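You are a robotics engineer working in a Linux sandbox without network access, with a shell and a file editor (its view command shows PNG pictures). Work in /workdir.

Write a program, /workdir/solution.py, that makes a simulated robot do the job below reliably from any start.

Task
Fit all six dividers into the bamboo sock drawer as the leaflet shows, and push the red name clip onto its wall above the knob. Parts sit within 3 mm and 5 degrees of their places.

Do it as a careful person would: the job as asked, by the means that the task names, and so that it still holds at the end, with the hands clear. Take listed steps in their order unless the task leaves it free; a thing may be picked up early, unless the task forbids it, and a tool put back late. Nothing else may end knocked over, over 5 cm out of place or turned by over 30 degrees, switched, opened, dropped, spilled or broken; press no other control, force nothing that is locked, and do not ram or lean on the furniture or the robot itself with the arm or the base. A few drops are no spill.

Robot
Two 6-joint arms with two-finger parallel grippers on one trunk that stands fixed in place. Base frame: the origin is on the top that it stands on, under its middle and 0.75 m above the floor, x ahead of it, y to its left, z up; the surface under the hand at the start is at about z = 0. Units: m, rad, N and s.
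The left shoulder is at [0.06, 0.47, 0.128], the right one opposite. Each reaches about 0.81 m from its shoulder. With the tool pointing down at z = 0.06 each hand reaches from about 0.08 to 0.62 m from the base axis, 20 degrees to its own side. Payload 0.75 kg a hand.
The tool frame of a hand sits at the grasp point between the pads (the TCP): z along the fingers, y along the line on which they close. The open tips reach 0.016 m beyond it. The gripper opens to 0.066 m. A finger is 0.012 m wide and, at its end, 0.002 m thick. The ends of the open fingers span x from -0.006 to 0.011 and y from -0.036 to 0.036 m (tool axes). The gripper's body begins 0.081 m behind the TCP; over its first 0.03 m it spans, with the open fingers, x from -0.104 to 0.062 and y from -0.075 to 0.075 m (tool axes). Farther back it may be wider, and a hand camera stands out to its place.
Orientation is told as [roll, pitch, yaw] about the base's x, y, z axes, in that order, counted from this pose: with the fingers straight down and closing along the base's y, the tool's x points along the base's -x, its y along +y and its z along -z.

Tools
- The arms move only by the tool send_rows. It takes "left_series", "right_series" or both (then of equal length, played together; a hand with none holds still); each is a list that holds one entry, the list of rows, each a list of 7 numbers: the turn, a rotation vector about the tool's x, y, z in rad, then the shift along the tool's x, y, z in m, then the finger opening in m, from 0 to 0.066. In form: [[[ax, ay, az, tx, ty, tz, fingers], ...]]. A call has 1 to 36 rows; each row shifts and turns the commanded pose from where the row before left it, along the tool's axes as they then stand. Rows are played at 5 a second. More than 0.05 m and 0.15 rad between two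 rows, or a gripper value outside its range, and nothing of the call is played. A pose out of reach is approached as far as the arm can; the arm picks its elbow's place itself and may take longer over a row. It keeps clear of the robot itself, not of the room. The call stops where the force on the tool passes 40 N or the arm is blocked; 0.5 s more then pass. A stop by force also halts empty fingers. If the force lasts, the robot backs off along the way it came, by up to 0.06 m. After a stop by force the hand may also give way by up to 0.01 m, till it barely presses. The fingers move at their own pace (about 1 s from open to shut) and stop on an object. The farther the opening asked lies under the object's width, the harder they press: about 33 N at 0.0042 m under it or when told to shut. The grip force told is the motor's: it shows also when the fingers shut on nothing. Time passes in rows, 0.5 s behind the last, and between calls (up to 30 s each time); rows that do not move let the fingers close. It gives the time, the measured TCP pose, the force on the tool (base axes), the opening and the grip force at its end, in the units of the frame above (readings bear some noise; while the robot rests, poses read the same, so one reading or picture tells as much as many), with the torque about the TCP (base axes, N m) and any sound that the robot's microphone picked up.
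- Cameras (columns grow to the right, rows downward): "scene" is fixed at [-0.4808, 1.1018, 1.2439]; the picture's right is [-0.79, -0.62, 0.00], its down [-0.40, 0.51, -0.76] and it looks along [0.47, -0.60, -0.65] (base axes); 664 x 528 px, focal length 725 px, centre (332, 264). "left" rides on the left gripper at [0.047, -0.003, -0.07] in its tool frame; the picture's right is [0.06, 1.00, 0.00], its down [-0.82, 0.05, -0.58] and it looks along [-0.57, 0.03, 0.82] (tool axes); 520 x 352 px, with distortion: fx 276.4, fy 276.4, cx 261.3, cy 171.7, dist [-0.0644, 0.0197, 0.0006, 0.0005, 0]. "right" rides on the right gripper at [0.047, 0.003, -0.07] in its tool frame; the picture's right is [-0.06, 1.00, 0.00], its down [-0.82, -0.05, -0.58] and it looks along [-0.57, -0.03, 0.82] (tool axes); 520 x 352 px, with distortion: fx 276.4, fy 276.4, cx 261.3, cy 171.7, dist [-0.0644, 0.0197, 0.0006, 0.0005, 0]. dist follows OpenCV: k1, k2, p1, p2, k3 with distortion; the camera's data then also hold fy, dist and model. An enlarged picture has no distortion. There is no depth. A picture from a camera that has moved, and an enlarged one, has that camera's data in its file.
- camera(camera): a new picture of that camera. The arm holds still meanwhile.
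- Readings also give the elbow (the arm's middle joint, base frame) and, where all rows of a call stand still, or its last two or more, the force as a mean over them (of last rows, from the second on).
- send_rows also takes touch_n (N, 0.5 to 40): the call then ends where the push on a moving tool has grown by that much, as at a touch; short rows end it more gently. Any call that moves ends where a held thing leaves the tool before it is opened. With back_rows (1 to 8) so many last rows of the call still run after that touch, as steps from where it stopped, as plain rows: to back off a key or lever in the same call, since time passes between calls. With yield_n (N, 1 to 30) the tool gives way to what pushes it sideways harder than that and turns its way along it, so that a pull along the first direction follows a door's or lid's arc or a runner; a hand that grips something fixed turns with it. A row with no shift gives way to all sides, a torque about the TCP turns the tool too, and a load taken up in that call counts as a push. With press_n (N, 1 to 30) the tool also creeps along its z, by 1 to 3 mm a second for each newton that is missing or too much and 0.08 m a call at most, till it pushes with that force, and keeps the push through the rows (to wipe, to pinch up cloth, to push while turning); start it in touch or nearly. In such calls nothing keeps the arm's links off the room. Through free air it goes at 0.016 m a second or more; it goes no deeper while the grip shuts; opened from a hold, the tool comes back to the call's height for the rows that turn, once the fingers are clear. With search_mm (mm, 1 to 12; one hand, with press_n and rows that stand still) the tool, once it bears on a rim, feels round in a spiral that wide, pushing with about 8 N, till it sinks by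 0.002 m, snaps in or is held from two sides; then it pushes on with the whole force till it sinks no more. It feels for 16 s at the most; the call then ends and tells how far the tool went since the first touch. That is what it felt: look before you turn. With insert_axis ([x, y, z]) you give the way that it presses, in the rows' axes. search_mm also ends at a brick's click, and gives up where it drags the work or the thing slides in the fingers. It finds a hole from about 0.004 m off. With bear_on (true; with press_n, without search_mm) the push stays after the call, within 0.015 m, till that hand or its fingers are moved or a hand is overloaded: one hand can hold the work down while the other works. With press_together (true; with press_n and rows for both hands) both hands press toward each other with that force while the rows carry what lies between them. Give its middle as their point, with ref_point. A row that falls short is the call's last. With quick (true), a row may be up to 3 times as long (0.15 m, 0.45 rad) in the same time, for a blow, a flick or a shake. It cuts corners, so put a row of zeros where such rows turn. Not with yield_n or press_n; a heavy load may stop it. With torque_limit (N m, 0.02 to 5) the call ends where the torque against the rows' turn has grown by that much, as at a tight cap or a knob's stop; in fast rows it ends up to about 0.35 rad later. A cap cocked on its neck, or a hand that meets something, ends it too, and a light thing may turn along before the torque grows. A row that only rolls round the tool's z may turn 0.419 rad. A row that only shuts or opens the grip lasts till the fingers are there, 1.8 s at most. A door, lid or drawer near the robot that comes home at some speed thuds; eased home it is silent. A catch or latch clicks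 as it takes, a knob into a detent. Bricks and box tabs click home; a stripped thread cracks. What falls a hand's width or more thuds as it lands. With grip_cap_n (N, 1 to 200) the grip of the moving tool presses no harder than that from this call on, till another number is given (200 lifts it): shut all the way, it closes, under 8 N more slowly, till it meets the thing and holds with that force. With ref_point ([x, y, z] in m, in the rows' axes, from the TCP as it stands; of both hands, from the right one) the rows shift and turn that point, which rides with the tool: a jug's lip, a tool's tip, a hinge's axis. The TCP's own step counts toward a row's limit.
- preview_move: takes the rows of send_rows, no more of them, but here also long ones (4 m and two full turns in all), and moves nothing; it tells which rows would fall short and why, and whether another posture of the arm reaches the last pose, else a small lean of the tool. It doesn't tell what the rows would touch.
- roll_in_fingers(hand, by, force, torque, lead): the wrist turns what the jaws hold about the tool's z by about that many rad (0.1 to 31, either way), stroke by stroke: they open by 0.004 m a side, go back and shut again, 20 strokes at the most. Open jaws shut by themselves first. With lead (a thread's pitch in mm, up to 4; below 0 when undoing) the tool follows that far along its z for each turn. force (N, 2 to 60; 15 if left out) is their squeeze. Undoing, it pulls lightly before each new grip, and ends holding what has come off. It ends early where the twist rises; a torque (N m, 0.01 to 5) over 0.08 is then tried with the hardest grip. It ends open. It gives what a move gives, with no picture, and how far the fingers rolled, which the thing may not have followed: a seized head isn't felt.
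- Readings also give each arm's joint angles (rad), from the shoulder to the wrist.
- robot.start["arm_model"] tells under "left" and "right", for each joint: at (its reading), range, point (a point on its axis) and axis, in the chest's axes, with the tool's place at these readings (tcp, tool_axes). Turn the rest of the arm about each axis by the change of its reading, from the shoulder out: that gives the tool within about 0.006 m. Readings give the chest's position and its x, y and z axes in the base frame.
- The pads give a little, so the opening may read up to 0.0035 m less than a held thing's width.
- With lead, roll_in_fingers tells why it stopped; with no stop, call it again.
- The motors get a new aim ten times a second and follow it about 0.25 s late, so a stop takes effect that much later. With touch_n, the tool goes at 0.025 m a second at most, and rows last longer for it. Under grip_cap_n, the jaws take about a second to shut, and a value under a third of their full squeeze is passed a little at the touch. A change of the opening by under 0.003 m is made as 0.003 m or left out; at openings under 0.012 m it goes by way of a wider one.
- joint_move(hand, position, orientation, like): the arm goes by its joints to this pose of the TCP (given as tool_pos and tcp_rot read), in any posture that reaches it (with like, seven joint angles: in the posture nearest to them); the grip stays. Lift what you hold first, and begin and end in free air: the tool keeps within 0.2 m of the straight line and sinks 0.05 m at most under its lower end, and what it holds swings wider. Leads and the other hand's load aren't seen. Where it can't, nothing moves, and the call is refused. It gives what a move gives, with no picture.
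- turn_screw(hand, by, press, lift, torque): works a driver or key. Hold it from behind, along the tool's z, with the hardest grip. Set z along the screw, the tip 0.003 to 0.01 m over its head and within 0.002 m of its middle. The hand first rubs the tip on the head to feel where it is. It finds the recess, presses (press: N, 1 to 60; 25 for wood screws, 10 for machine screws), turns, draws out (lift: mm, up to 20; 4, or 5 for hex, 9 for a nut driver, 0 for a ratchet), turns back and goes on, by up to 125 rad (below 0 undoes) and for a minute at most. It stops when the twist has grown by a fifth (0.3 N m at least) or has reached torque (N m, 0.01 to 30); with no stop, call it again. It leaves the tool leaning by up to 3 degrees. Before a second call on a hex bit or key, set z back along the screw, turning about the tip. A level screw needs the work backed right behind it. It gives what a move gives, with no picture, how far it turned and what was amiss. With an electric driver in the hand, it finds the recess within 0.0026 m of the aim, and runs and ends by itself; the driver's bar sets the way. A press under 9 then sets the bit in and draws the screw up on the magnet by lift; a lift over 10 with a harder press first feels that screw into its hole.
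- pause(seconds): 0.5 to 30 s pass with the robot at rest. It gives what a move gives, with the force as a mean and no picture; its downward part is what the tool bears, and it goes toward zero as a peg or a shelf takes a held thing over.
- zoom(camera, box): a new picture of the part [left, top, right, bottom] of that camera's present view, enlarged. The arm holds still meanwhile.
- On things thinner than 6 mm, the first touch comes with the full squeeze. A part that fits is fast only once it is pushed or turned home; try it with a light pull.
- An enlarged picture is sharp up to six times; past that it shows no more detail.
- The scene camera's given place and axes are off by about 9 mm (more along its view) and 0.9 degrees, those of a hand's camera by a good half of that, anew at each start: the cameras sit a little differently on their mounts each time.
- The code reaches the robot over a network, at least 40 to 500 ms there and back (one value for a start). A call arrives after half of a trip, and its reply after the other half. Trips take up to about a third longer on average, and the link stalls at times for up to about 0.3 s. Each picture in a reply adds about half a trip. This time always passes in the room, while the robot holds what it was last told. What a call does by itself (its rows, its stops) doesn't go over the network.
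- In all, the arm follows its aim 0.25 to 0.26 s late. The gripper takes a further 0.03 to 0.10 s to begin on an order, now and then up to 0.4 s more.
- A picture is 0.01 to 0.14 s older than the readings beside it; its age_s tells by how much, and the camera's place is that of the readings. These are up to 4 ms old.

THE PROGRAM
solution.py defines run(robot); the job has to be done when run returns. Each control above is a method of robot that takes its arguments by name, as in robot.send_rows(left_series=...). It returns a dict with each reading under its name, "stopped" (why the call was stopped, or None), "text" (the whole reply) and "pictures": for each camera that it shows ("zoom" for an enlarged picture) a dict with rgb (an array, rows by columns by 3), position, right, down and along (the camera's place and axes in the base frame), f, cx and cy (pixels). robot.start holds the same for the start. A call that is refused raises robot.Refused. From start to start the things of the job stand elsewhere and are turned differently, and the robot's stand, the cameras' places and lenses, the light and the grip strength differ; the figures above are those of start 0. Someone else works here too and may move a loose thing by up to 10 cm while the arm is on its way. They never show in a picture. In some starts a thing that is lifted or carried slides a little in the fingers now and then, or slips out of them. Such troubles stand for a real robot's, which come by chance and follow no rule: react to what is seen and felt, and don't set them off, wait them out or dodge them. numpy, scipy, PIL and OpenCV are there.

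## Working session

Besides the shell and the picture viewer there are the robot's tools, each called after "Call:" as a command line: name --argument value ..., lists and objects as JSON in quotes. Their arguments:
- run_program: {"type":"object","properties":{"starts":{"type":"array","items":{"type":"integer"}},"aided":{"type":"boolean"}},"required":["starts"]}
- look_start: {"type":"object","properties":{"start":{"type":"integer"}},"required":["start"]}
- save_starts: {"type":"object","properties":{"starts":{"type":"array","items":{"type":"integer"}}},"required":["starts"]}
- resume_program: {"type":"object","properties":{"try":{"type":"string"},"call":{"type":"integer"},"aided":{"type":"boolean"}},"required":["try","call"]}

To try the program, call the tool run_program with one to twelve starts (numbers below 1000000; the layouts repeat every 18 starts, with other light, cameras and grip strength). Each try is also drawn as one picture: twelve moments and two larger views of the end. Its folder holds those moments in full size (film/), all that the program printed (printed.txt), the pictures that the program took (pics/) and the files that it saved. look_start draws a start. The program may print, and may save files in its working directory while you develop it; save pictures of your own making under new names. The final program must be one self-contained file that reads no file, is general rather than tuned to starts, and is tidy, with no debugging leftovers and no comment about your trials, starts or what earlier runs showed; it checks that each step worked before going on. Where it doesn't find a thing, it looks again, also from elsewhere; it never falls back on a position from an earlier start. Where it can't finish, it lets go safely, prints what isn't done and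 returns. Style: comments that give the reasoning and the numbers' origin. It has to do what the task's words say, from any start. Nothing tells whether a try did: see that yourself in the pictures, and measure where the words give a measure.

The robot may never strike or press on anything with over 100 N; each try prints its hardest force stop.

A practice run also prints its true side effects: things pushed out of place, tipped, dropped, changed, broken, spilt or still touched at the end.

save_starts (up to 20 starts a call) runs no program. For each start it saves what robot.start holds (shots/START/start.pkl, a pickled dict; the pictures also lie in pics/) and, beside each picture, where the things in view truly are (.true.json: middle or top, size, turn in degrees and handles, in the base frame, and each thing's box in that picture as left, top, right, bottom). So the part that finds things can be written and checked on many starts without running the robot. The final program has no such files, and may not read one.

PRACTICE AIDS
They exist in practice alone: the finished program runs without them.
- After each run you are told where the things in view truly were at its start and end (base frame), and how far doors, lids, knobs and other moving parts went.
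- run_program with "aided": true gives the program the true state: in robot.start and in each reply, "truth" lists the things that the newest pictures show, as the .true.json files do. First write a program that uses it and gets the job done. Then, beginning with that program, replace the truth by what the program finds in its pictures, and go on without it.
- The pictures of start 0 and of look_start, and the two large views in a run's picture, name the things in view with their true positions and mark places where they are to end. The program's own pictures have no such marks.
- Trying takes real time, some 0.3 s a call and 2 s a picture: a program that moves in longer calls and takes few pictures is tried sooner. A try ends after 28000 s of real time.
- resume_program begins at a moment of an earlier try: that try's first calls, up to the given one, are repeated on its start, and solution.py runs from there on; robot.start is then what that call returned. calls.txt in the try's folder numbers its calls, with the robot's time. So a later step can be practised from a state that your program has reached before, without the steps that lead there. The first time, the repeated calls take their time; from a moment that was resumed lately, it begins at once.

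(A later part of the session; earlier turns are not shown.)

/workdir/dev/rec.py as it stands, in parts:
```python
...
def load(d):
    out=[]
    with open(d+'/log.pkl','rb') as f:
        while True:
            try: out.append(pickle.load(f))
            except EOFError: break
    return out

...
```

```bash
cd /workdir; cat src/p3_vision.py
```

```text
# ---------------------------------------------------------------------------------------------
# Fitting outlines to pictures
# ---------------------------------------------------------------------------------------------

class Outline:
    """Edge points as a view should show them.

    owner: index of the body; points: base frame; pixels; normals: across the edge in the
    picture; change: the step in shade that is expected along that normal.
    """

    def __init__(self, owner, points, pixels, normals, change):
        self.owner, self.points, self.pixels, self.normals = owner, points, pixels, normals
        self.change, self.contrast = change, np.linalg.norm(change, axis=1)


def agreement(step, size):
    """A step along the expected change of shade, discounted where the whole step (of that size)
    points elsewhere: fully up to 45 degrees off, not at all from 73 degrees on."""
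    return np.maximum(step, 0) * np.clip((step / (size + 1e-6) - 0.3) / 0.4, 0, 1)


FULL_EDGE = 0.35  # an edge with this share of the typical contrast counts in full


class View:
    """A picture, where its camera is thought to be (T) and how well that was known beforehand."""

    def __init__(self, picture, T, doubt):
        self.lens, self.f = picture, picture['f']
        self.rgb = np.ascontiguousarray(picture['rgb'], np.uint8)
        self.soft = cv2.GaussianBlur(self.rgb.astype(np.float32), (0, 0), 0.7)
        self.size = np.array(self.rgb.shape[1::-1])
        self.T, self.expected, self.doubt = T, T, doubt
        self.slopes, self.maps = {}, {}

    def pixels(self, local):
        """Pixels of points given in the camera's axes; whole numbers are pixel middles."""
        lens, depth = self.lens, np.maximum(local[..., 2], 1e-3)
        x, y = np.clip(local[..., 0] / depth, -3, 3), np.clip(local[..., 1] / depth, -3, 3)
        if lens.get('dist') is not None:
            k1, k2, p1, p2, k3 = map(float, lens['dist'])
            r2 = x * x + y * y
            k = 1 + r2 * (k1 + r2 * (k2 + r2 * k3))
            x, y = (x * k + 2 * p1 * x * y + p2 * (r2 + 2 * x * x),
                    y * k + p1 * (r2 + 2 * y * y) + 2 * p2 * x * y)
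        return np.stack([self.f * x + lens['cx'] - 0.5,
                         lens.get('fy', self.f) * y + lens['cy'] - 0.5], -1)

    def project(self, points):
        return self.pixels(apply(inverse(self.T), points))

    def rays(self, pixels):
        lens = self.lens
        K = np.array([[self.f, 0, lens['cx'] - 0.5], [0, lens.get('fy', self.f), lens['cy'] - 0.5],
                      [0, 0, 1]])
        dist = None if lens.get('dist') is None else np.array(lens['dist'], float)
        flat = cv2.undistortPoints(np.array(pixels, float).reshape(-1, 1, 2), K, dist)[:, 0]
        return np.c_[flat, np.ones(len(flat))] @ self.T[:3, :3].T

    def on_level(self, pixels, z):
        """Where the pixels' rays meet the level z (far off for rays that never do)."""
        rays = self.rays(pixels)
        return self.T[:3, 3] + rays * ((z - self.T[2, 3]) / np.minimum(rays[:, 2], -1e-3))[:, None]

    def shows(self, pixels, margin=3):
        return ((pixels > margin) & (pixels < self.size - 1 - margin)).all(-1)

    def colours(self, pixels):
        pixels = np.float32(pixels)
        return cv2.remap(self.soft, pixels[..., 0], pixels[..., 1], cv2.INTER_LINEAR,
                         borderMode=cv2.BORDER_REPLICATE)

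    def outline(self, bodies, world, spacing=4, whole=False):
        """The bodies' edge points that nothing in the world hides, spacing pixels apart."""
        eye, found = self.T[:3, 3], []
        for owner, body in enumerate(bodies):
            shape = body.shape
            points = apply(body.T, shape.points)
            pixels = self.project(points)
            i = np.flatnonzero(((points - eye) @ self.T[:3, 2] > 0.02)
                               & self.shows(pixels, -300 if whole else 3))
            tangents = shape.tangents[i] @ body.T[:3, :3].T
            along = self.project(points[i] + tangents * MM) - pixels[i]
            pitch = np.linalg.norm(along, axis=1) + 1e-6
            keep = ((shape.rank[i] % np.ceil(spacing / pitch).astype(int) == 0)
                    & (pitch * shape.count[i] > 1.5))
            i = i[keep]
            found.append((np.full(len(i), owner), points[i], pixels[i], tangents[keep], along[keep]))
        owner, points, pixels, tangents, along = map(np.concatenate, zip(*found))
        # Rays about a pixel to either side of each point tell which two faces meet there.
        rays = points - eye
        distance = np.linalg.norm(rays, axis=1)
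        aside = unit(np.cross(rays, tangents)) * (1.2 * distance / self.f)[:, None]
        normals = unit(along) @ [[0, 1], [-1, 0]]
        normals *= np.sign(((self.project(points + aside) - pixels) * normals).sum(1))[:, None]
        depth, material, sideward = (a.reshape(3, -1) for a in
                                     cast(eye, np.r_[rays, rays + aside, rays - aside], world))
        change = SHADES[material[1], sideward[1]] - SHADES[material[2], sideward[2]]
        keep = (((1 - depth[0]) * distance < 0.7 * MM) & ((1 - depth.min(0)) * distance < 15 * MM)
                & (np.linalg.norm(change, axis=1) > 0.2) & (material != MATERIAL['dark']).all(0))
        return Outline(owner[keep], points[keep], pixels[keep], normals[keep], change[keep])

    def match(self, outline, reach):
        """For each point: how far along its normal the picture's edge is, and a weight (0 to 1)."""
        steps = np.arange(-reach - 2, reach + 2.01, 0.5)
        pixels = outline.pixels[:, None] + steps[:, None] * outline.normals[:, None]
        along = (outline.normals @ [[0, 1], [-1, 0]])[:, None]
        rgb = sum(self.colours(pixels + k * along) for k in (-1.2, 0, 1.2)) / 3
        shades, steps = shade(rgb), steps[2:-2]
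        change = shades[:, 4:] - shades[:, :-4]
        strength = agreement((change * unit(outline.change)[:, None]).sum(-1),
                             np.linalg.norm(change, axis=-1))
        # The slope of a logarithm peaks on an edge's dark side; times the brightness it doesn't.
        slope = strength * ((rgb[:, 4:] + rgb[:, :-4]).mean(-1) / 2 + 12)
        merit = np.minimum(strength / (FULL_EDGE * outline.contrast[:, None]), 1) + 0.1 * strength
        peak = ((slope[:, 1:-1] >= slope[:, :-2]) & (slope[:, 1:-1] > slope[:, 2:])
                & (strength[:, 1:-1] > 0.045))  # above the cameras' grain
        score = peak * merit[:, 1:-1] * np.exp(-0.5 * (steps[1:-1] / reach) ** 2)
        row, best = np.arange(len(score)), score.argmax(1) + 1
        a, b, c = (slope[row, best + k] for k in (-1, 0, 1))
        gap = steps[best] + 0.25 * (a - c) / np.minimum(a - 2 * b + c, -1e-6)
        weight = np.where(score.max(1) > 0, np.minimum(merit[row, best], 1), 0)
        return np.where(weight > 0, gap, 0), weight

    def edge_map(self, change, sector, slack):
        """How well an edge of this change and direction (16 sectors) shows near each pixel."""
        key = (*change, sector, slack)
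        if key not in self.maps:
            if not self.slopes:
                down, right = (2 * g for g in np.gradient(shade(self.soft), axis=(0, 1)))
                for k in range(8):
                    g = right * float(np.cos(k * np.pi / 8)) + down * float(np.sin(k * np.pi / 8))
                    self.slopes[k] = g, np.sqrt(np.einsum('ijk,ijk->ij', g, g))
            way = unit(change)[None] * (1 if sector < 8 else -1)
            across, size = self.slopes[sector % 8]
            along = cv2.transform(self.slopes[(sector + 4) % 8][0], way)
            strength = agreement(cv2.transform(across, way), size) - np.abs(along) - 0.02
            merit = np.uint8(255 * np.clip(strength / (FULL_EDGE * np.linalg.norm(change)), 0, 1))
            disc = cv2.getStructuringElement(cv2.MORPH_ELLIPSE, (2 * slack + 1, 2 * slack + 1))
            self.maps[key] = cv2.GaussianBlur(cv2.dilate(merit, disc), (0, 0), 0.6 * slack)
        return self.maps[key]

    def rate(self, outline, moves, slack, most=120):
        """For each of many moves (poses, applied in the base frame): how well the outline would
        lie on edges after it, give or take slack pixels. What leaves the picture counts a fifth."""
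        moves = np.float32(inverse(self.T) @ moves)
        sectors = np.round(np.arctan2(*outline.normals.T[::-1]) * 8 / np.pi).astype(int) % 16
        chosen = np.unique(np.linspace(0, len(sectors) - 1, most).astype(int))
        total = np.zeros(len(moves))
        if len(sectors):
            local = moves[:, :3] @ np.float32(np.c_[outline.points[chosen], np.ones(len(chosen))]).T
            pixels = np.round(self.pixels(local.transpose(2, 0, 1))).astype(int)
            inside, pixels = self.shows(pixels, 0), np.clip(pixels, 0, self.size - 1)
            for i, shown, at in zip(chosen, inside, pixels):
                merit = self.edge_map(outline.change[i], sectors[i], slack)[at[:, 1], at[:, 0]]
                total += np.where(shown, merit / 255, 0.2)
        return total / max(len(chosen), 1)


class Fit:
    """Moves cameras and bodies till the bodies' outlines lie on the pictures' edges.

    beliefs: for each body that may move, (body, parent, pose, doubt): it is expected at that
    pose, relative to the parent if there is one, with these six standard deviations along and
    about its own axes. reaches: how many pixels far edges are sought, round by round.
    """

    def __init__(self, views, bodies, world, beliefs=(), reaches=(6, 4, 3, 2, 2), cameras=True):
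        self.views, self.bodies = views, bodies
        beliefs = list(beliefs) + [(v, None, v.expected, v.doubt) for v in views if cameras]
        self.slots = {b[0]: slice(6 * i, 6 * i + 6) for i, b in enumerate(beliefs)}
        for reach in reaches:
            J, gap, weight = self.edge_rows(world, reach)
            B, miss = self.belief_rows(beliefs)
            step = np.zeros(J.shape[1])
            for scale in np.geomspace(reach, max(reach / 4, 0.5), 6):  # Geman-McClure weights
                trust = weight / (1 + ((gap - J @ step) / scale) ** 2) ** 2
                self.information = J.T @ (trust[:, None] * J) + B.T @ B
                step = np.linalg.solve(self.information, J.T @ (trust * gap) - B.T @ miss)
            for thing, slot in self.slots.items():
                thing.T = nudge(thing.T, step[slot])
        self.hits = weight * (np.abs(gap - J @ step) < 1)

    def edge_rows(self, world, reach):
        rows = []
        for v, view in enumerate(self.views):
            outline = view.outline(self.bodies, world)
            points, n = outline.points, len(outline.points)
            gap, weight = view.match(outline, reach) if n else np.zeros((2, 0))
            across = np.stack([((view.project(points + 1e-5 * axis) - outline.pixels)
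                                * outline.normals).sum(1) / 1e-5 for axis in np.eye(3)], 1)
            J = np.zeros((n, 6 * len(self.slots)))
            movers = [(view, np.ones(n, bool), -1)]
            movers += [(body, outline.owner == i, 1) for i, body in enumerate(self.bodies)]
            for thing, own, sign in movers:
                if thing in self.slots:
                    lever = np.cross(points[own] - thing.T[:3, 3], across[own])
                    J[own, self.slots[thing]] = sign * np.c_[across[own], lever]
            rows.append((J, gap, weight, outline.owner, np.full(n, v)))
        J, gap, weight, self.owner, self.seen_in = map(np.concatenate, zip(*rows))
        return J, gap, weight

    def belief_rows(self, beliefs):
        B, miss = np.zeros((6 * len(beliefs),) * 2), np.zeros(6 * len(beliefs))
        for thing, parent, T, doubt in beliefs:
            T = T if parent is None else parent.T @ T
            scale = np.kron(np.eye(2), T[:3, :3].T) / np.array(doubt)[:, None]
            slot = self.slots[thing]
            B[slot, slot], miss[slot] = scale, scale @ offset(thing.T, T)
            if parent in self.slots:
                carried = np.eye(6)
                carried[:3, 3:] = np.cross(T[:3, 3] - parent.T[:3, 3], np.eye(3))
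                B[slot, self.slots[parent]] = -scale @ carried
        return B, miss

    def share(self, body=None, view=None, least=12):
        """The share of the expected edge points that were found; fewer than least count as 0."""
        own = np.ones(len(self.hits), bool)
        if body is not None:
            own &= self.owner == self.bodies.index(body)
        if view is not None:
            own &= self.seen_in == self.views.index(view)
        return self.hits[own].mean() if own.sum() >= least else 0.0

    def covariance(self, thing):
        return np.linalg.inv(self.information)[self.slots[thing], self.slots[thing]]


def doubt(metres, radians):
    return [metres] * 3 + [radians] * 3


def standing(metres, radians):
    """The doubt about a thing that stands upright on a level."""
    return [metres, metres, 0.1 * MM, 0.0005, 0.0005, radians]


def distinct(scores, places, apart, count):
    """Indices of the best scores whose places (rows of numbers) lie apart."""
    scores, chosen = np.array(scores, float), []
    while len(chosen) < count and scores.max(initial=0) > 0:
        chosen.append(scores.argmax())
        scores[np.abs(places - places[chosen[-1]]).max(1) < apart] = 0
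    return chosen


def orient(view, bodies, world, reach):
    """Finds the pose of a camera that may be turned by reach (rad) from where it was expected."""
    outline = view.outline(bodies, world, spacing=8)
    steps = np.array(list(itertools.product(span(reach, 0.012), span(reach, 0.012),
                                            span(reach, 0.025), span(reach / 8, 0.01))))
    poses = np.array([view.T @ pose(matrix(s[:3]), (0, 0, s[3])) for s in steps])
    scores = view.rate(outline, view.T @ np.linalg.inv(poses), slack=2)
    results = []
    for i in distinct(scores, steps[:, :2], 0.02, 3):
        view.T = poses[i]
        results.append((Fit([view], bodies, world, reaches=(8, 5, 3, 2, 2)), view.T))
    if not results:
        return None
    fit, view.T = max(results, key=lambda result: result[0].share(least=60))
    return fit


def straight_edges(view, z, shortest, longest, where):
    """The picture's straight edges, taken to lie level at z: (middle, direction, length)."""
    if not hasattr(view, 'segments'):
        detector, shades = cv2.createLineSegmentDetector(), shade(view.soft)
        planes = [cv2.cvtColor(view.rgb, cv2.COLOR_RGB2GRAY),
                  np.uint8(np.clip(100 + 70 * (shades[..., 1] + shades[..., 2]), 0, 255))]
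        found = [detector.detect(plane)[0] for plane in planes]
        view.segments = np.concatenate([np.zeros((1, 1, 4))] + [f for f in found if f is not None])
    ends = view.on_level(view.segments.reshape(-1, 2), z).reshape(-1, 2, 3)
    middle, along = ends.mean(1), ends[:, 1] - ends[:, 0]
    length, angle = np.linalg.norm(along, axis=1), np.arctan2(along[:, 1], along[:, 0])
    usable = (length > shortest) & (length < longest) & where(middle)
    places = np.c_[middle, length / 4]
    return [(middle[i], angle[i], length[i]) for i in distinct(length * usable, places, 3 * MM, 70)]


def candidates(view, shape, rests, world, where, count, slack=2):
    """The likeliest poses of a shape, from the picture's straight edges.

    rests: (T, z, half) for each edge of the shape that may be the one seen: T puts that edge
    on the x axis, z is its height above the table and half is half its length.
    """
    poses, scores = [], []
    for rest, z, half in rests:
        for middle, angle, length in straight_edges(view, z, min(0.8 * half, 0.03), 2.2 * half, where):
            slides = np.array([turn(z=a) @ shift(x=x) for a in span(0.001 / length, 0.003 / half)
                               for x in span(max(half - length / 2, 0) + 4 * MM, 4 * MM)])
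            for flip in (0, np.pi):
                frame = shift(*middle) @ turn(z=angle + flip)
                body = Body(shape, frame @ rest)
                outline = view.outline([body], world + [body], spacing=8, whole=True)
                if len(outline.points) >= 8:
                    rating = view.rate(outline, frame @ slides @ inverse(frame), slack)
                    poses.append(frame @ slides[rating.argmax()] @ rest)
                    scores.append(rating.max() * where(poses[-1][None, :3, 3])[0])
    if not poses:
        return []
    corners = np.array([apply(T, shape.corners) for T in poses])
    places = np.c_[corners.min(1), corners.max(1)]
    return [poses[i] for i in distinct(scores, places, 8 * MM, count) if scores[i] > 0.3]


def upright_rests(shape, half_length=None, half_width=None, ends=False):
    """The top edges of a shape that stands on the mat, as candidates wants them."""
    a, b = half_length or shape.half_length, half_width or shape.half_width
    rests = [(shift(y=b, z=-shape.height), MAT_Z + shape.height, a)]
    if ends:
        rests.append((shift(y=a, z=-shape.height) @ turn(z=np.pi / 2), MAT_Z + shape.height, b))
    return rests
```

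```bash
cd /workdir; cat dev/rec.py dev/base.py dev/mont.py; cat runs/006_start2/solution.py; cat solution.py
```

```text
"""Development only: records every call and reply."""
import os, cv2, pickle, numpy as np
class Rec:
    def __init__(s, robot):
        s._r=robot; s.start=robot.start; s.Refused=robot.Refused; s.n=0; os.makedirs('mine',exist_ok=True)
        s._f=open('log.pkl','wb'); s._dump('start',{},robot.start)
    def _dump(s,name,kw,r):
        d=dict(r)
        if 'pictures' in d:
            d['pictures']={c:{k:v for k,v in p.items() if k!='rgb'} for c,p in r['pictures'].items()}
            for c,p in r['pictures'].items():
                cv2.imwrite(f'mine/{s.n:03d}_{c}.png',p['rgb'][...,::-1])
        pickle.dump((s.n,name,kw,d),s._f); s._f.flush()
    def __getattr__(s,name):
        f=getattr(s._r,name)
        def g(**kw):
            s.n+=1
            try: r=f(**kw)
            except s.Refused as e:
                s._dump(name,kw,{'refused':str(e)}); raise
            s._dump(name,kw,r)
            for c,p in r.get('pictures',{}).items():
                p['n']=s.n
            return r
        return g
def load(d):
    out=[]
    with open(d+'/log.pkl','rb') as f:
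        while True:
            try: out.append(pickle.load(f))
            except EOFError: break
    return out

def pics(d):
    out={}
    for n,name,kw,r in load(d):
        for c,p in r.get('pictures',{}).items():
            p=dict(p); p['rgb']=cv2.imread(f'{d}/mine/{n:03d}_{c}.png')[...,::-1].copy(); p['cam']=kw.get('camera',c); p['n']=n
            out[n if n else c]=p
    return out
import numpy as np, cv2
from scipy.spatial.transform import Rotation as Rot
DOWN=np.diag([-1.,1.,-1.])
def pose(R=np.eye(3),p=(0,0,0)):
    T=np.eye(4); T[:3,:3]=R; T[:3,3]=p; return T
def inv(T): return pose(T[:3,:3].T,-T[:3,:3].T@T[:3,3])
def tool(p,rpy): return pose(Rot.from_euler('xyz',rpy).as_matrix()@DOWN,p)
def rpy(T): return Rot.from_matrix(T[:3,:3]@DOWN).as_euler('xyz')
def reading(r,h): return tool(r[h+'_tool_pos'],r[h+'_tcp_rot'])
def rv(R): return Rot.from_matrix(R).as_rotvec()
def rm(v): return Rot.from_rotvec(v).as_matrix()
def campose(p):
    R=np.array([p['right'],p['down'],p['along']]).T
    u,_,vt=np.linalg.svd(R)
    return pose(u@vt,p['position'])
def apply(T,P): return np.asarray(P)@T[:3,:3].T+T[:3,3]
def proj(p,Pc):
    x,y=Pc[...,0]/Pc[...,2],Pc[...,1]/Pc[...,2]
    if 'dist' in p:
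        k1,k2,p1,p2,k3=p['dist']; r2=x*x+y*y; k=1+r2*(k1+r2*(k2+r2*k3))
        x,y=x*k+2*p1*x*y+p2*(r2+2*x*x), y*k+p1*(r2+2*y*y)+2*p2*x*y
    return np.stack([p['f']*x+p['cx'],p.get('fy',p['f'])*y+p['cy']],-1)
def jm(robot,h,p,o):
    return robot.joint_move(hand=h,position=[float(x) for x in p],orientation=[float(x) for x in o])
def zoom_at(robot,cam,uv,k):
    W,H=(664,528) if cam=='scene' else (520,352)
    w,h=W/k,H/k
    l=min(max(uv[0]-w/2,0),W-w); t=min(max(uv[1]-h/2,0),H-h)
    return robot.zoom(camera=cam,box=[float(l),float(t),float(l+w),float(t+h)])
def loadpic(d,n):
    import glob,json
    from PIL import Image
    f=glob.glob(f'{d}/pics/{n:03d}_*.json')[0] if isinstance(n,int) else f'{d}/pics/{n}.json'
    p=json.load(open(f)); p['rgb']=np.array(Image.open(f[:-4]+'png').convert('RGB'))
    return p
import sys
from PIL import Image
def mont(out, files, cols=3, rot=False, scale=1.0):
    ims=[Image.open(f).convert('RGB') if isinstance(f,str) else Image.fromarray(f) for f in files]
    if rot: ims=[i.rotate(180) for i in ims]
    if scale!=1: ims=[i.resize((int(i.width*scale),int(i.height*scale)),Image.LANCZOS) for i in ims]
    w=max(i.width for i in ims); h=max(i.height for i in ims)
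    rows=(len(ims)+cols-1)//cols
    im=Image.new('RGB',(w*min(cols,len(ims)),h*rows))
    for j,i in enumerate(ims): im.paste(i,(w*(j%cols),h*(j//cols)))
    im.save(out)
if __name__=='__main__':
    a=sys.argv[1:]
    mont(a[0],a[4:],int(a[1]),int(a[2]),float(a[3]))
import numpy as np, sys, time, pickle
sys.path.insert(0,'/workdir/dev')
from rec import Rec
from vis import *
np.set_printoptions(precision=1,suppress=True,linewidth=200)
def ry(a): c,s=np.cos(a),np.sin(a); return np.array([[c,0,s],[0,1,0],[-s,0,c]])
def rz(a): c,s=np.cos(a),np.sin(a); return np.array([[c,-s,0],[s,c,0],[0,0,1]])
UP=np.array([.0595,0,.3]); FORE=.3; HAND=.1997
def links(S,q):
    A=rz(q[0]); e=S+A@ry(q[1])@UP; B=A@ry(q[1]+q[2]); w=e+B[:,2]*FORE; R=B@rz(q[3])@ry(q[4])@rz(q[5])
    return e,w,pose(R,w+R[:,2]*HAND)
def ik(S,T):
    w=T[:3,3]-T[:3,2]*HAND-S; d=np.linalg.norm(w); u=np.linalg.norm(UP); b=np.arctan2(UP[0],UP[2])
    q0=np.arctan2(w[1],w[0]); q1=np.arccos(w[2]/d)-np.arccos((u*u+d*d-FORE**2)/(2*u*d))-b
    q2=np.arccos((d*d-u*u-FORE**2)/(2*u*FORE))+b
    R=(rz(q0)@ry(q1+q2)).T@T[:3,:3]
    return np.array([q0,q1,q2,np.arctan2(R[1,2],R[0,2]),np.arccos(R[2,2]),np.arctan2(R[2,1],-R[2,0])])
def run(robot):
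    robot=Rec(robot); rng=np.random.default_rng(0)
    jm(robot,'right',[.25,-.42,.25],[0,0,0])
    r=jm(robot,'left',[.36,.15,.18],[0,0,0]); C=tool([.36,.15,.18],[0,0,0]); S=np.array([.06,.47,.1279])
    q=ik(S,reading(r,'left')); print(q*1000,r['left_joint angles'])
    mid=np.array([0,22,8,0,0,0])*1e-3; band=np.array([4,19,12,4,5.5,4.5])*1e-3
    log=[]
    def go(T,n,tag,hold=2):
        nonlocal C,q
        q1=ik(S,T); t=np.arange(1,n+1)/n; t=t*t*(3-2*t)
        s=np.where(abs(q1-q)>.0008,np.sign(q1-q),0)
        Q=[q+(q1-q)*a-mid+band*s for a in t]; Q+=[Q[-1]]*hold+[q1-mid]
        rows=[]
        for x in Q:
            N=links(S,x)[2]; D=inv(C)@N; rows.append([*map(float,rv(D[:3,:3])),*map(float,D[:3,3]),.03]); C=N
        r=robot.send_rows(left_series=[rows]); q2=ik(S,reading(r,'left'))
        print(tag,'dq',(q1-q)*1000,'err',(q2-q1)*1000,'task',diff(reading(r,'left'),T)*1000,r['stopped'])
        log.append((tag,q,q1,q2,s,Q[-2])); q=q2
    for p,o in (([.36,.12,.14],[0,0,.5]),([.3,.25,.14],[0,0,1.2]),([.45,.12,.14],[0,0,.3]),([.39,.37,.14],[0,0,0]),([.4,.03,.14],[0,-.4,0])):
        T=tool(p,o); go(nudge(T,np.r_[0,0,.03,0,0,0]),20,'far  '); go(T,6,'down ')
        for k in range(2):
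            go(T,2,'fix  ')
        T=nudge(T,np.r_[rng.normal(0,.002,2),0,0,0,rng.normal(0,.01)]); go(T,2,'small')
        T=nudge(T,np.r_[0,0,-.01,0,0,0]); go(T,5,'in   ')
        T=nudge(T,np.r_[0,0,.03,0,0,0]); go(T,6,'up   ')
    r=robot.pause(seconds=10); print('creep',(ik(S,reading(r,'left'))-q)*1000)
    pickle.dump(log,open('mv.pkl','wb'))
import numpy as np, sys, time, pickle
sys.path.insert(0,'/workdir/dev')
from rec import Rec
from base import *
import itertools
def run(robot):
    robot=Rec(robot); p=robot.start['pictures']['scene']
    uv=proj(p,apply(inv(campose(p)),list(itertools.product((.15,.62),(-.4,.62),(0,.08)))))
    box=[*np.maximum(uv.min(0),0),*np.minimum(uv.max(0),(664,528))]; box=[float(b) for b in box]
    robot.zoom(camera='scene',box=box)
    jm(robot,'left',[.3,.40,.2],[0,0,-.3]); jm(robot,'right',[.28,-.5,.2],[0,0,0])
    robot.zoom(camera='scene',box=box)
    jm(robot,'left',[.14,.27,.16],[0,0,-.8]); jm(robot,'right',[.14,-.27,.16],[0,0,.8])
    robot.zoom(camera='scene',box=box)
    jm(robot,'left',[.33,.15,.28],[0,.2,0]); robot.camera(camera='left'); jm(robot,'right',[.3,-.18,.24],[0,.2,0]); robot.camera(camera='right')
    jm(robot,'left',[.36,.42,.26],[0,.1,0]); robot.camera(camera='left'); jm(robot,'right',[.3,-.12,.24],[0,-.3,1.2]); robot.camera(camera='right')
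```

```bash
cd /workdir; cat dev/fing1.py dev/kin1.py; grep -n "def " dev/vis.py; sed -n '/def from_truth/,/^def /p' dev/vis.py; python -c "
import sys; sys.path.insert(0,'dev')
import rec
L=rec.load('runs/007_start0')
print(L[0][3].keys()); print(L[0][3]['truth']); print(L[9][3].keys(), L[9][3]['pictures'], L[9][3].get('truth'))
"
python dev/mont.py pics/m.png 3 0 0.75 runs/007_start{0,1,4}/mine/00{1,4,7}_zoom.png
```

```text
import sys; sys.path.insert(0,'/workdir/dev')
from kin1 import *
from mont import mont
np.set_printoptions(precision=2,suppress=True,linewidth=200)
F=np.array([[-14.5,3.3,-20],[-1.9,0,16],[7.9,0,16],[7.9,0.4,16],[16,8,-20]],float)
F0=F.copy()
def fout(pic,F,w):
    P=[];D=[];sg=[]
    for s in (-1,1):
        G=(F+[0,w*500,0])*[1,s,1]*MM
        for a,b,n in ((0,1,30),(1,2,10),(3,4,30)):
            t=np.linspace(.15,.85,n) if n==10 else np.linspace(.04,.96,n)
            P.append(G[a]+t[:,None]*(G[b]-G[a])); D.append(np.tile(G[b]-G[a],(n,1))); sg+= [s]*n
    P=np.concatenate(P);D=np.concatenate(D);sg=np.array(sg)
    uv=pic.project(P); t=pic.project(P+D*.01)-uv; t/=np.linalg.norm(t,axis=1)[:,None]
    n=np.c_[-t[:,1],t[:,0]]*-sg[:,None]
    return dict(P=P,uv=uv,n=n,e=np.tile([1.,0,0],(len(P),1)),size=np.full(len(P),.8))
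groups=[]
P5=rec.pics('runs/005_start2')
for i in range(18):
    s=pickle.load(open(f'shots/{i}/start.pkl','rb'))
    for h in ('left','right'):
        K=Kin(s,h); M=inv(K.T0)@campose(s['pictures'][h])
        g=[(Pic(s['pictures'][h]),.066)]
        if i==2 and h=='left': g+=[(Pic(P5[18]),.066),(Pic(P5[89]),.030),(Pic(P5[92]),.012)]
        pic=g[0][0]; best=(-1,)
        Y=feat(cv2.GaussianBlur(pic.soft,(0,0),1))[...,0]
        for dz in np.arange(-.012,.0121,.002):
            pic.T=M@pose(p=[0,0,dz]); S=fout(pic,F,.066); z=apply(inv(pic.T),S['P'])[:,2]
            d=np.mgrid[-12:12.1:.7,-12:12.1:.7].reshape(2,-1).T*MM
            uv=S['uv']-d[:,None]*(pic.f/z)[:,None]
            sc=np.clip(pic.at(uv+3*S['n'],Y)-pic.at(uv-3*S['n'],Y),-.3,.4).mean(1)
            if sc.max()>best[0]: best=(sc.max(),M@pose(p=[*d[sc.argmax()],dz]))
        for p,w in g: p.T=best[1].copy()
        groups.append((g,M))
ng=len(groups);N=6*ng+15
for R in (10,8,6,4,3,2,2,2):
    Js,offs,ws=[],[],[]
    for gi,(g,M) in enumerate(groups):
        for pic,w in g:
            S=fout(pic,F,w); off,wt=match(pic,S,R); G=jac(pic,S); J=np.zeros((len(wt),N))
            J[:,6*gi:6*gi+6]=-np.c_[G,np.cross(S['P']-pic.T[:3,3],G)]
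            for k in range(15): J[:,6*ng+k]=((fout(pic,F+np.eye(15)[k].reshape(5,3),w)['P']-S['P'])*G).sum(1)
            Js.append(J);offs.append(off);ws.append(wt)
    J,off,w=map(np.concatenate,(Js,offs,ws))
    sig=np.r_[np.tile([.003]*3+[.006]*3,ng),[10,5,.01, 3,.02,.02, 2,.02,.02, 3,2,.02, 10,10,.01]]
    d=np.r_[np.ravel([diff(g[0][0].T,M) for g,M in groups]),(F-F0).ravel()]
    x=np.zeros(N)
    for c in np.geomspace(R,max(R/4,.7),5):
        Wt=w/(1+((off-J@x)/c)**2)**2; A=J.T@(Wt[:,None]*J)+np.diag(sig**-2); x=np.linalg.solve(A,J.T@(Wt*off)-d/sig**2)
    for gi,(g,M) in enumerate(groups):
        for pic,_ in g: pic.T=nudge(pic.T,x[6*gi:6*gi+6])
    F+=x[-15:].reshape(5,3); res=off-J@x
print(F); D=np.array([diff(g[0][0].T,M) for g,M in groups])*1000; print(D.mean(0),D.std(0),abs(D).max(0)); print(D[4:6]); print(((w>0)&(abs(res)<1)).reshape(-1,140).mean(1),np.median(abs(res[w>0])))
print('mount in camera axes', (inv(groups[4][1])@groups[4][0][0][0].T)[:3,3]*1000, rv((inv(groups[4][1])@groups[4][0][0][0].T)[:3,:3])*1000)

ims=[]
for gi,k in ((1,0),(3,0),(4,1),(4,2),(4,3),(6,0)):
    pic,w=groups[gi][0][k]; im=pic.rgb.copy()
    for uv in fout(pic,F,w)['uv']: cv2.circle(im,tuple(np.round(uv).astype(int)),1,(255,0,0),-1)
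    ims.append(im)
mont('pics/a.png',ims,3)
import sys; sys.path.insert(0,'/workdir/dev')
from vis import *
import rec,pickle
from scipy.optimize import least_squares
np.set_printoptions(precision=2,suppress=True,linewidth=200)
JJ=[0,1,3,4,5,6]
class Kin:
    def __init__(s,st,h):
        m=st['arm_model'][h]; c=np.array(st['chest position'])
        s.at=np.array(m['at'])[JJ]; s.pt=np.array(m['point'])[JJ]+c; ax=np.array(m['axis'])[JJ]; s.ax=ax/np.linalg.norm(ax,axis=1)[:,None]
        s.T0=pose(Rot.from_matrix(np.array(m['tool_axes']).T).as_matrix(),np.array(m['tcp'])+c)
    def chain(s,q):
        T=np.eye(4); out=[]
        for R,p in zip(rm(s.ax*(q-s.at)[:,None]),s.pt):
            T=T@pose(R,p-R@p); out.append(T)
        return T@s.T0,np.array([apply(T,p) for T,p in zip(out,s.pt)]),np.array([T[:3,:3]@a for T,a in zip(out,s.ax)])
    def fk(s,q): return s.chain(q)[0]
    def jac(s,q):
        T,P,A=s.chain(q); return np.r_[np.cross(A,T[:3,3]-P).T,A.T]
    def ik(s,T,q):
        q=np.array(q,float)
        for _ in range(30):
            d=diff(T,s.fk(q))
            if abs(d).max()<1e-6: break
            x=np.linalg.solve(s.jac(q),d); q+=x/max(1,abs(x).max()/.3)
        return q
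    def grav(s,q):
        T,P,A=s.chain(q)
        ms=[(1,0.8,(P[1]*.3+P[2]*.7)),(2,.35,(P[2]+P[3])/2),(3,.42,(P[3]+P[4])/2),(5,.8,apply(T,[-.01,0,-.12]))]
        return np.array([sum(m*np.cross(c-P[j],[0,0,-9.81])@A[j] for k,m,c in ms if k>=j) for j in range(6)])
if __name__=='__main__':
    L=rec.load('runs/005_start2'); K=Kin(L[0][3],'left')
    M=inv(K.T0)@campose(L[0][3]['pictures']['left'])
    Q={}
    for n,name,kw,r in L:
        if 'time' in r: last=r
        Q[n]=np.array(last['left_joint angles'])[JJ]
    D=[(n,K.ik(G@inv(M),Q[n]),T) for n,h,T,G,C in pickle.load(open('dev/poses5.pkl','rb')) if h=='left' and n!=44]
    def res(x,use):
        x=x*use
        out=[diff(K.fk(q+x[:6]+x[12:18]*K.grav(q)+x[18:24]*(q-K.at))@M@pose(rm(x[9:12]),x[6:9]),T)*np.repeat([1000,1000/3],3) for n,q,T in D]
        return np.r_[np.ravel(out),x/np.r_[[.05]*6,[.005]*3,[.01]*3,[.05]*6,[.02]*6]*.3]
    for use in (np.repeat([1,1,0,0],6),np.repeat([1,1,1,0],6),np.repeat([1,1,1,1],6)):
        r=least_squares(res,np.zeros(24),args=(use,)); print((r.x*use*1000).reshape(-1,6)); E=r.fun[:6*len(D)].reshape(-1,6)*np.repeat([1,3],3); print('rms',E.std(0))
        if use[12] and not use[18]:
            for e,d in zip(E,D): print(d[0],e,np.linalg.solve(K.jac(d[1]),np.r_[e[:3]+np.cross(e[3:],K.fk(d[1])[:3,3]-d[2][:3,3]),e[3:]]),K.grav(d[1]))
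11:def feat(rgb): return np.log(np.asarray(rgb,np.float32)+12)@MIX
14:    def __init__(s,boxes,edges,counts=None):
25:def line(x,y,z):
29:def drawer(p=DR,counts=None):
50:def divider(long,p=None,counts=None):
66:def clip(p=CL,counts=None):
74:def board(p=BO,counts=None):
80:    def __init__(s,name,shape,T): s.name,s.shape,s.T=name,shape,T
81:def upright(x,y,yaw,z=0.0085): return pose(rm([0,0,yaw]),[x,y,z])
82:def cast(o,d,bodies):
99:    def __init__(s,p):
102:    def project(s,P,T=None):
105:    def at(s,uv,img=None):
109:def outline(pic,bodies,world,step=4):
130:def strength(g,S,lead):
133:def match(pic,S,R):
147:def jac(pic,S):
150:def nudge(T,x,about=None):
153:def diff(T,T0): return np.r_[T[:3,3]-T0[:3,3],rv(T[:3,:3]@T0[:3,:3].T)]
154:def fitcam(pic,bodies,world,ranges=(6,4,3,2,2),sig=(0.02,0.1),T0=None):
167:def sweep(pic,bodies,world,R=40,rolls=(-.09,-.06,-.03,0,.03,.06,.09),zs=(-.02,-.01,0,.01,.02),k=2,top=3):
191:def locate(pic,bodies,world,**kw):
197:def draw(pic,bodies,world,k=2):
203:def from_truth(things):
def from_truth(things):
    W=[]
    for t in things:
        n=t['name']
        if 'yaw' not in t: continue
        T=upright(*t['centre'][:2],np.radians(t['yaw']))
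        if n=='bamboo sock drawer': W.append(Body('drawer',drawer(),T@pose(p=[0,.01,0])))
        if n=='long divider': W.append(Body('long',divider(1),T))
        if n=='short divider': W.append(Body('short',divider(0),T))
        if n=='red name clip': W.append(Body('clip',clip(),T))
        if n=='grey work board': W.append(Body('board',board(),upright(*t['centre'][:2],0)))
    return W
dict_keys(['stopped', 'text', 'time', 'left_tool_pos', 'left_tcp_rot', 'left_contact_force', 'left_wrist_torque', 'left_grip_width', 'left_grip_force', 'left_joint angles', 'left_elbow', 'right_tool_pos', 'right_tcp_rot', 'right_contact_force', 'right_wrist_torque', 'right_grip_width', 'right_grip_force', 'right_joint angles', 'right_elbow', 'chest position', 'chest axes', 'truth', 'pictures', 'arm_model'])
[{'name': 'bamboo sock drawer', 'centre': [0.397, 0.11, 0.045], 'size': [0.33, 0.23, 0.072], 'yaw': -90.0, 'tilt': 0, 'foot_top_z': [0.009, 0.081]}, {'name': 'long divider', 'centre': [0.392, 0.39, 0.038], 'size': [0.315, 0.005, 0.058], 'yaw': 0.0, 'tilt': 0, 'foot_top_z': [0.009, 0.067]}, {'name': 'long divider', 'centre': [0.392, 0.335, 0.038], 'size': [0.315, 0.005, 0.058], 'yaw': 0.0, 'tilt': 0, 'foot_top_z': [0.009, 0.067]}, {'name': 'short divider', 'centre': [0.352, -0.115, 0.038], 'size': [0.195, 0.005, 0.058], 'yaw': 0.0, 'tilt': 0, 'foot_top_z': [0.009, 0.067]}, {'name': 'short divider', 'centre': [0.352, -0.16, 0.038], 'size': [0.195, 0.005, 0.058], 'yaw': 0.0, 'tilt': 0, 'foot_top_z': [0.009, 0.067]}, {'name': 'short divider', 'centre': [0.352, -0.205, 0.038], 'size': [0.195, 0.005, 0.058], 'yaw': 0.0, 'tilt': 0, 'foot_top_z': [0.009, 0.067]}, {'name': 'short divider', 'centre': [0.352, -0.25, 0.038], 'size': [0.195, 0.005, 0.058], 'yaw': 0.0, 'tilt': 0, 'foot_top_z': [0.009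, 0.067]}, {'name': 'red name clip', 'centre': [0.433, 0.49, 0.022], 'size': [0.048, 0.018, 0.026], 'yaw': -99.0, 'tilt': 0, 'foot_top_z': [0.009, 0.035]}, {'name': 'grey work board', 'centre': [0.392, 0.11, 0.01], 'size': [0.88, 0.4, 0.02], 'yaw': -90.0, 'tilt': 0, 'foot_top_z': [0.0, 0.02]}, {'name': 'sock drawer leaflet', 'centre': [0.704, 0.11, 0.133], 'size': [0.42, 0.193, 0.265], 'yaw': -90.0, 'tilt': 0, 'foot_top_z': [0.0, 0.265]}]
dict_keys(['stopped', 'text', 'taken', 'truth', 'pictures']) {'left': {'position': array([0.2972, 0.1463, 0.3535]), 'right': array([-0.0523,  0.9983,  0.0277]), 'down': array([0.9186, 0.0372, 0.3935]), 'along': array([ 0.3918,  0.0461, -0.9189]), 'f': 276.4, 'cx': 261.3, 'cy': 171.7, 'fy': 276.4, 'dist': array([-0.0644,  0.0197,  0.0006,  0.0005,  0.    ]), 'model': 'radial', 'age_s': 0.037}} [{'name': 'bamboo sock drawer', 'centre': [0.397, 0.11, 0.045], 'size': [0.33, 0.23, 0.072], 'yaw': -90.0, 'tilt': 0, 'foot_top_z': [0.009, 0.081]}, {'name': 'long divider', 'centre': [0.392, 0.39, 0.038], 'size': [0.315, 0.005, 0.058], 'yaw': 0.0, 'tilt': 0, 'foot_top_z': [0.009, 0.067]}, {'name': 'long divider', 'centre': [0.392, 0.335, 0.038], 'size': [0.315, 0.005, 0.058], 'yaw': 0.0, 'tilt': 0, 'foot_top_z': [0.009, 0.067]}, {'name': 'short divider', 'centre': [0.352, -0.115, 0.038], 'size': [0.195, 0.005, 0.058], 'yaw': 0.0, 'tilt': 0, 'foot_top_z': [0.009, 0.067]}, {'name': 'short divider', 'centre': [0.352, -0.16, 0.038], 'size': [0.195, 0.005, 0.058], 'yaw': 0.0, 'tilt': 0, 'foot_top_z': [0.009, 0.067]}, {'name': 'short divider', 'centre': [0.352, -0.205, 0.038], 'size': [0.195, 0.005, 0.058], 'yaw': 0.0, 'tilt': 0, 'foot_top_z': [0.009, 0.067]}, {'name': 'short divider', 'centre': [0.352, -0.25, 0.038], 'size': [0.195, 0.005, 0.058], 'yaw':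 0.0, 'tilt': 0, 'foot_top_z': [0.009, 0.067]}, {'name': 'red name clip', 'centre': [0.433, 0.49, 0.022], 'size': [0.048, 0.018, 0.026], 'yaw': -99.0, 'tilt': 0, 'foot_top_z': [0.009, 0.035]}, {'name': 'grey work board', 'centre': [0.392, 0.11, 0.01], 'size': [0.88, 0.4, 0.02], 'yaw': -90.0, 'tilt': 0, 'foot_top_z': [0.0, 0.02]}, {'name': 'sponge', 'centre': [0.26, -0.57, 0.016], 'corners': [[0.309, -0.548, 0.003], [0.221, -0.533, 0.003], [0.211, -0.592, 0.017], [0.299, -0.607, 0.029]], 'top_z': 0.032}, {'name': 'sock drawer leaflet', 'centre': [0.704, 0.11, 0.133], 'size': [0.42, 0.193, 0.265], 'yaw': -90.0, 'tilt': 0, 'foot_top_z': [0.0, 0.265]}]
```

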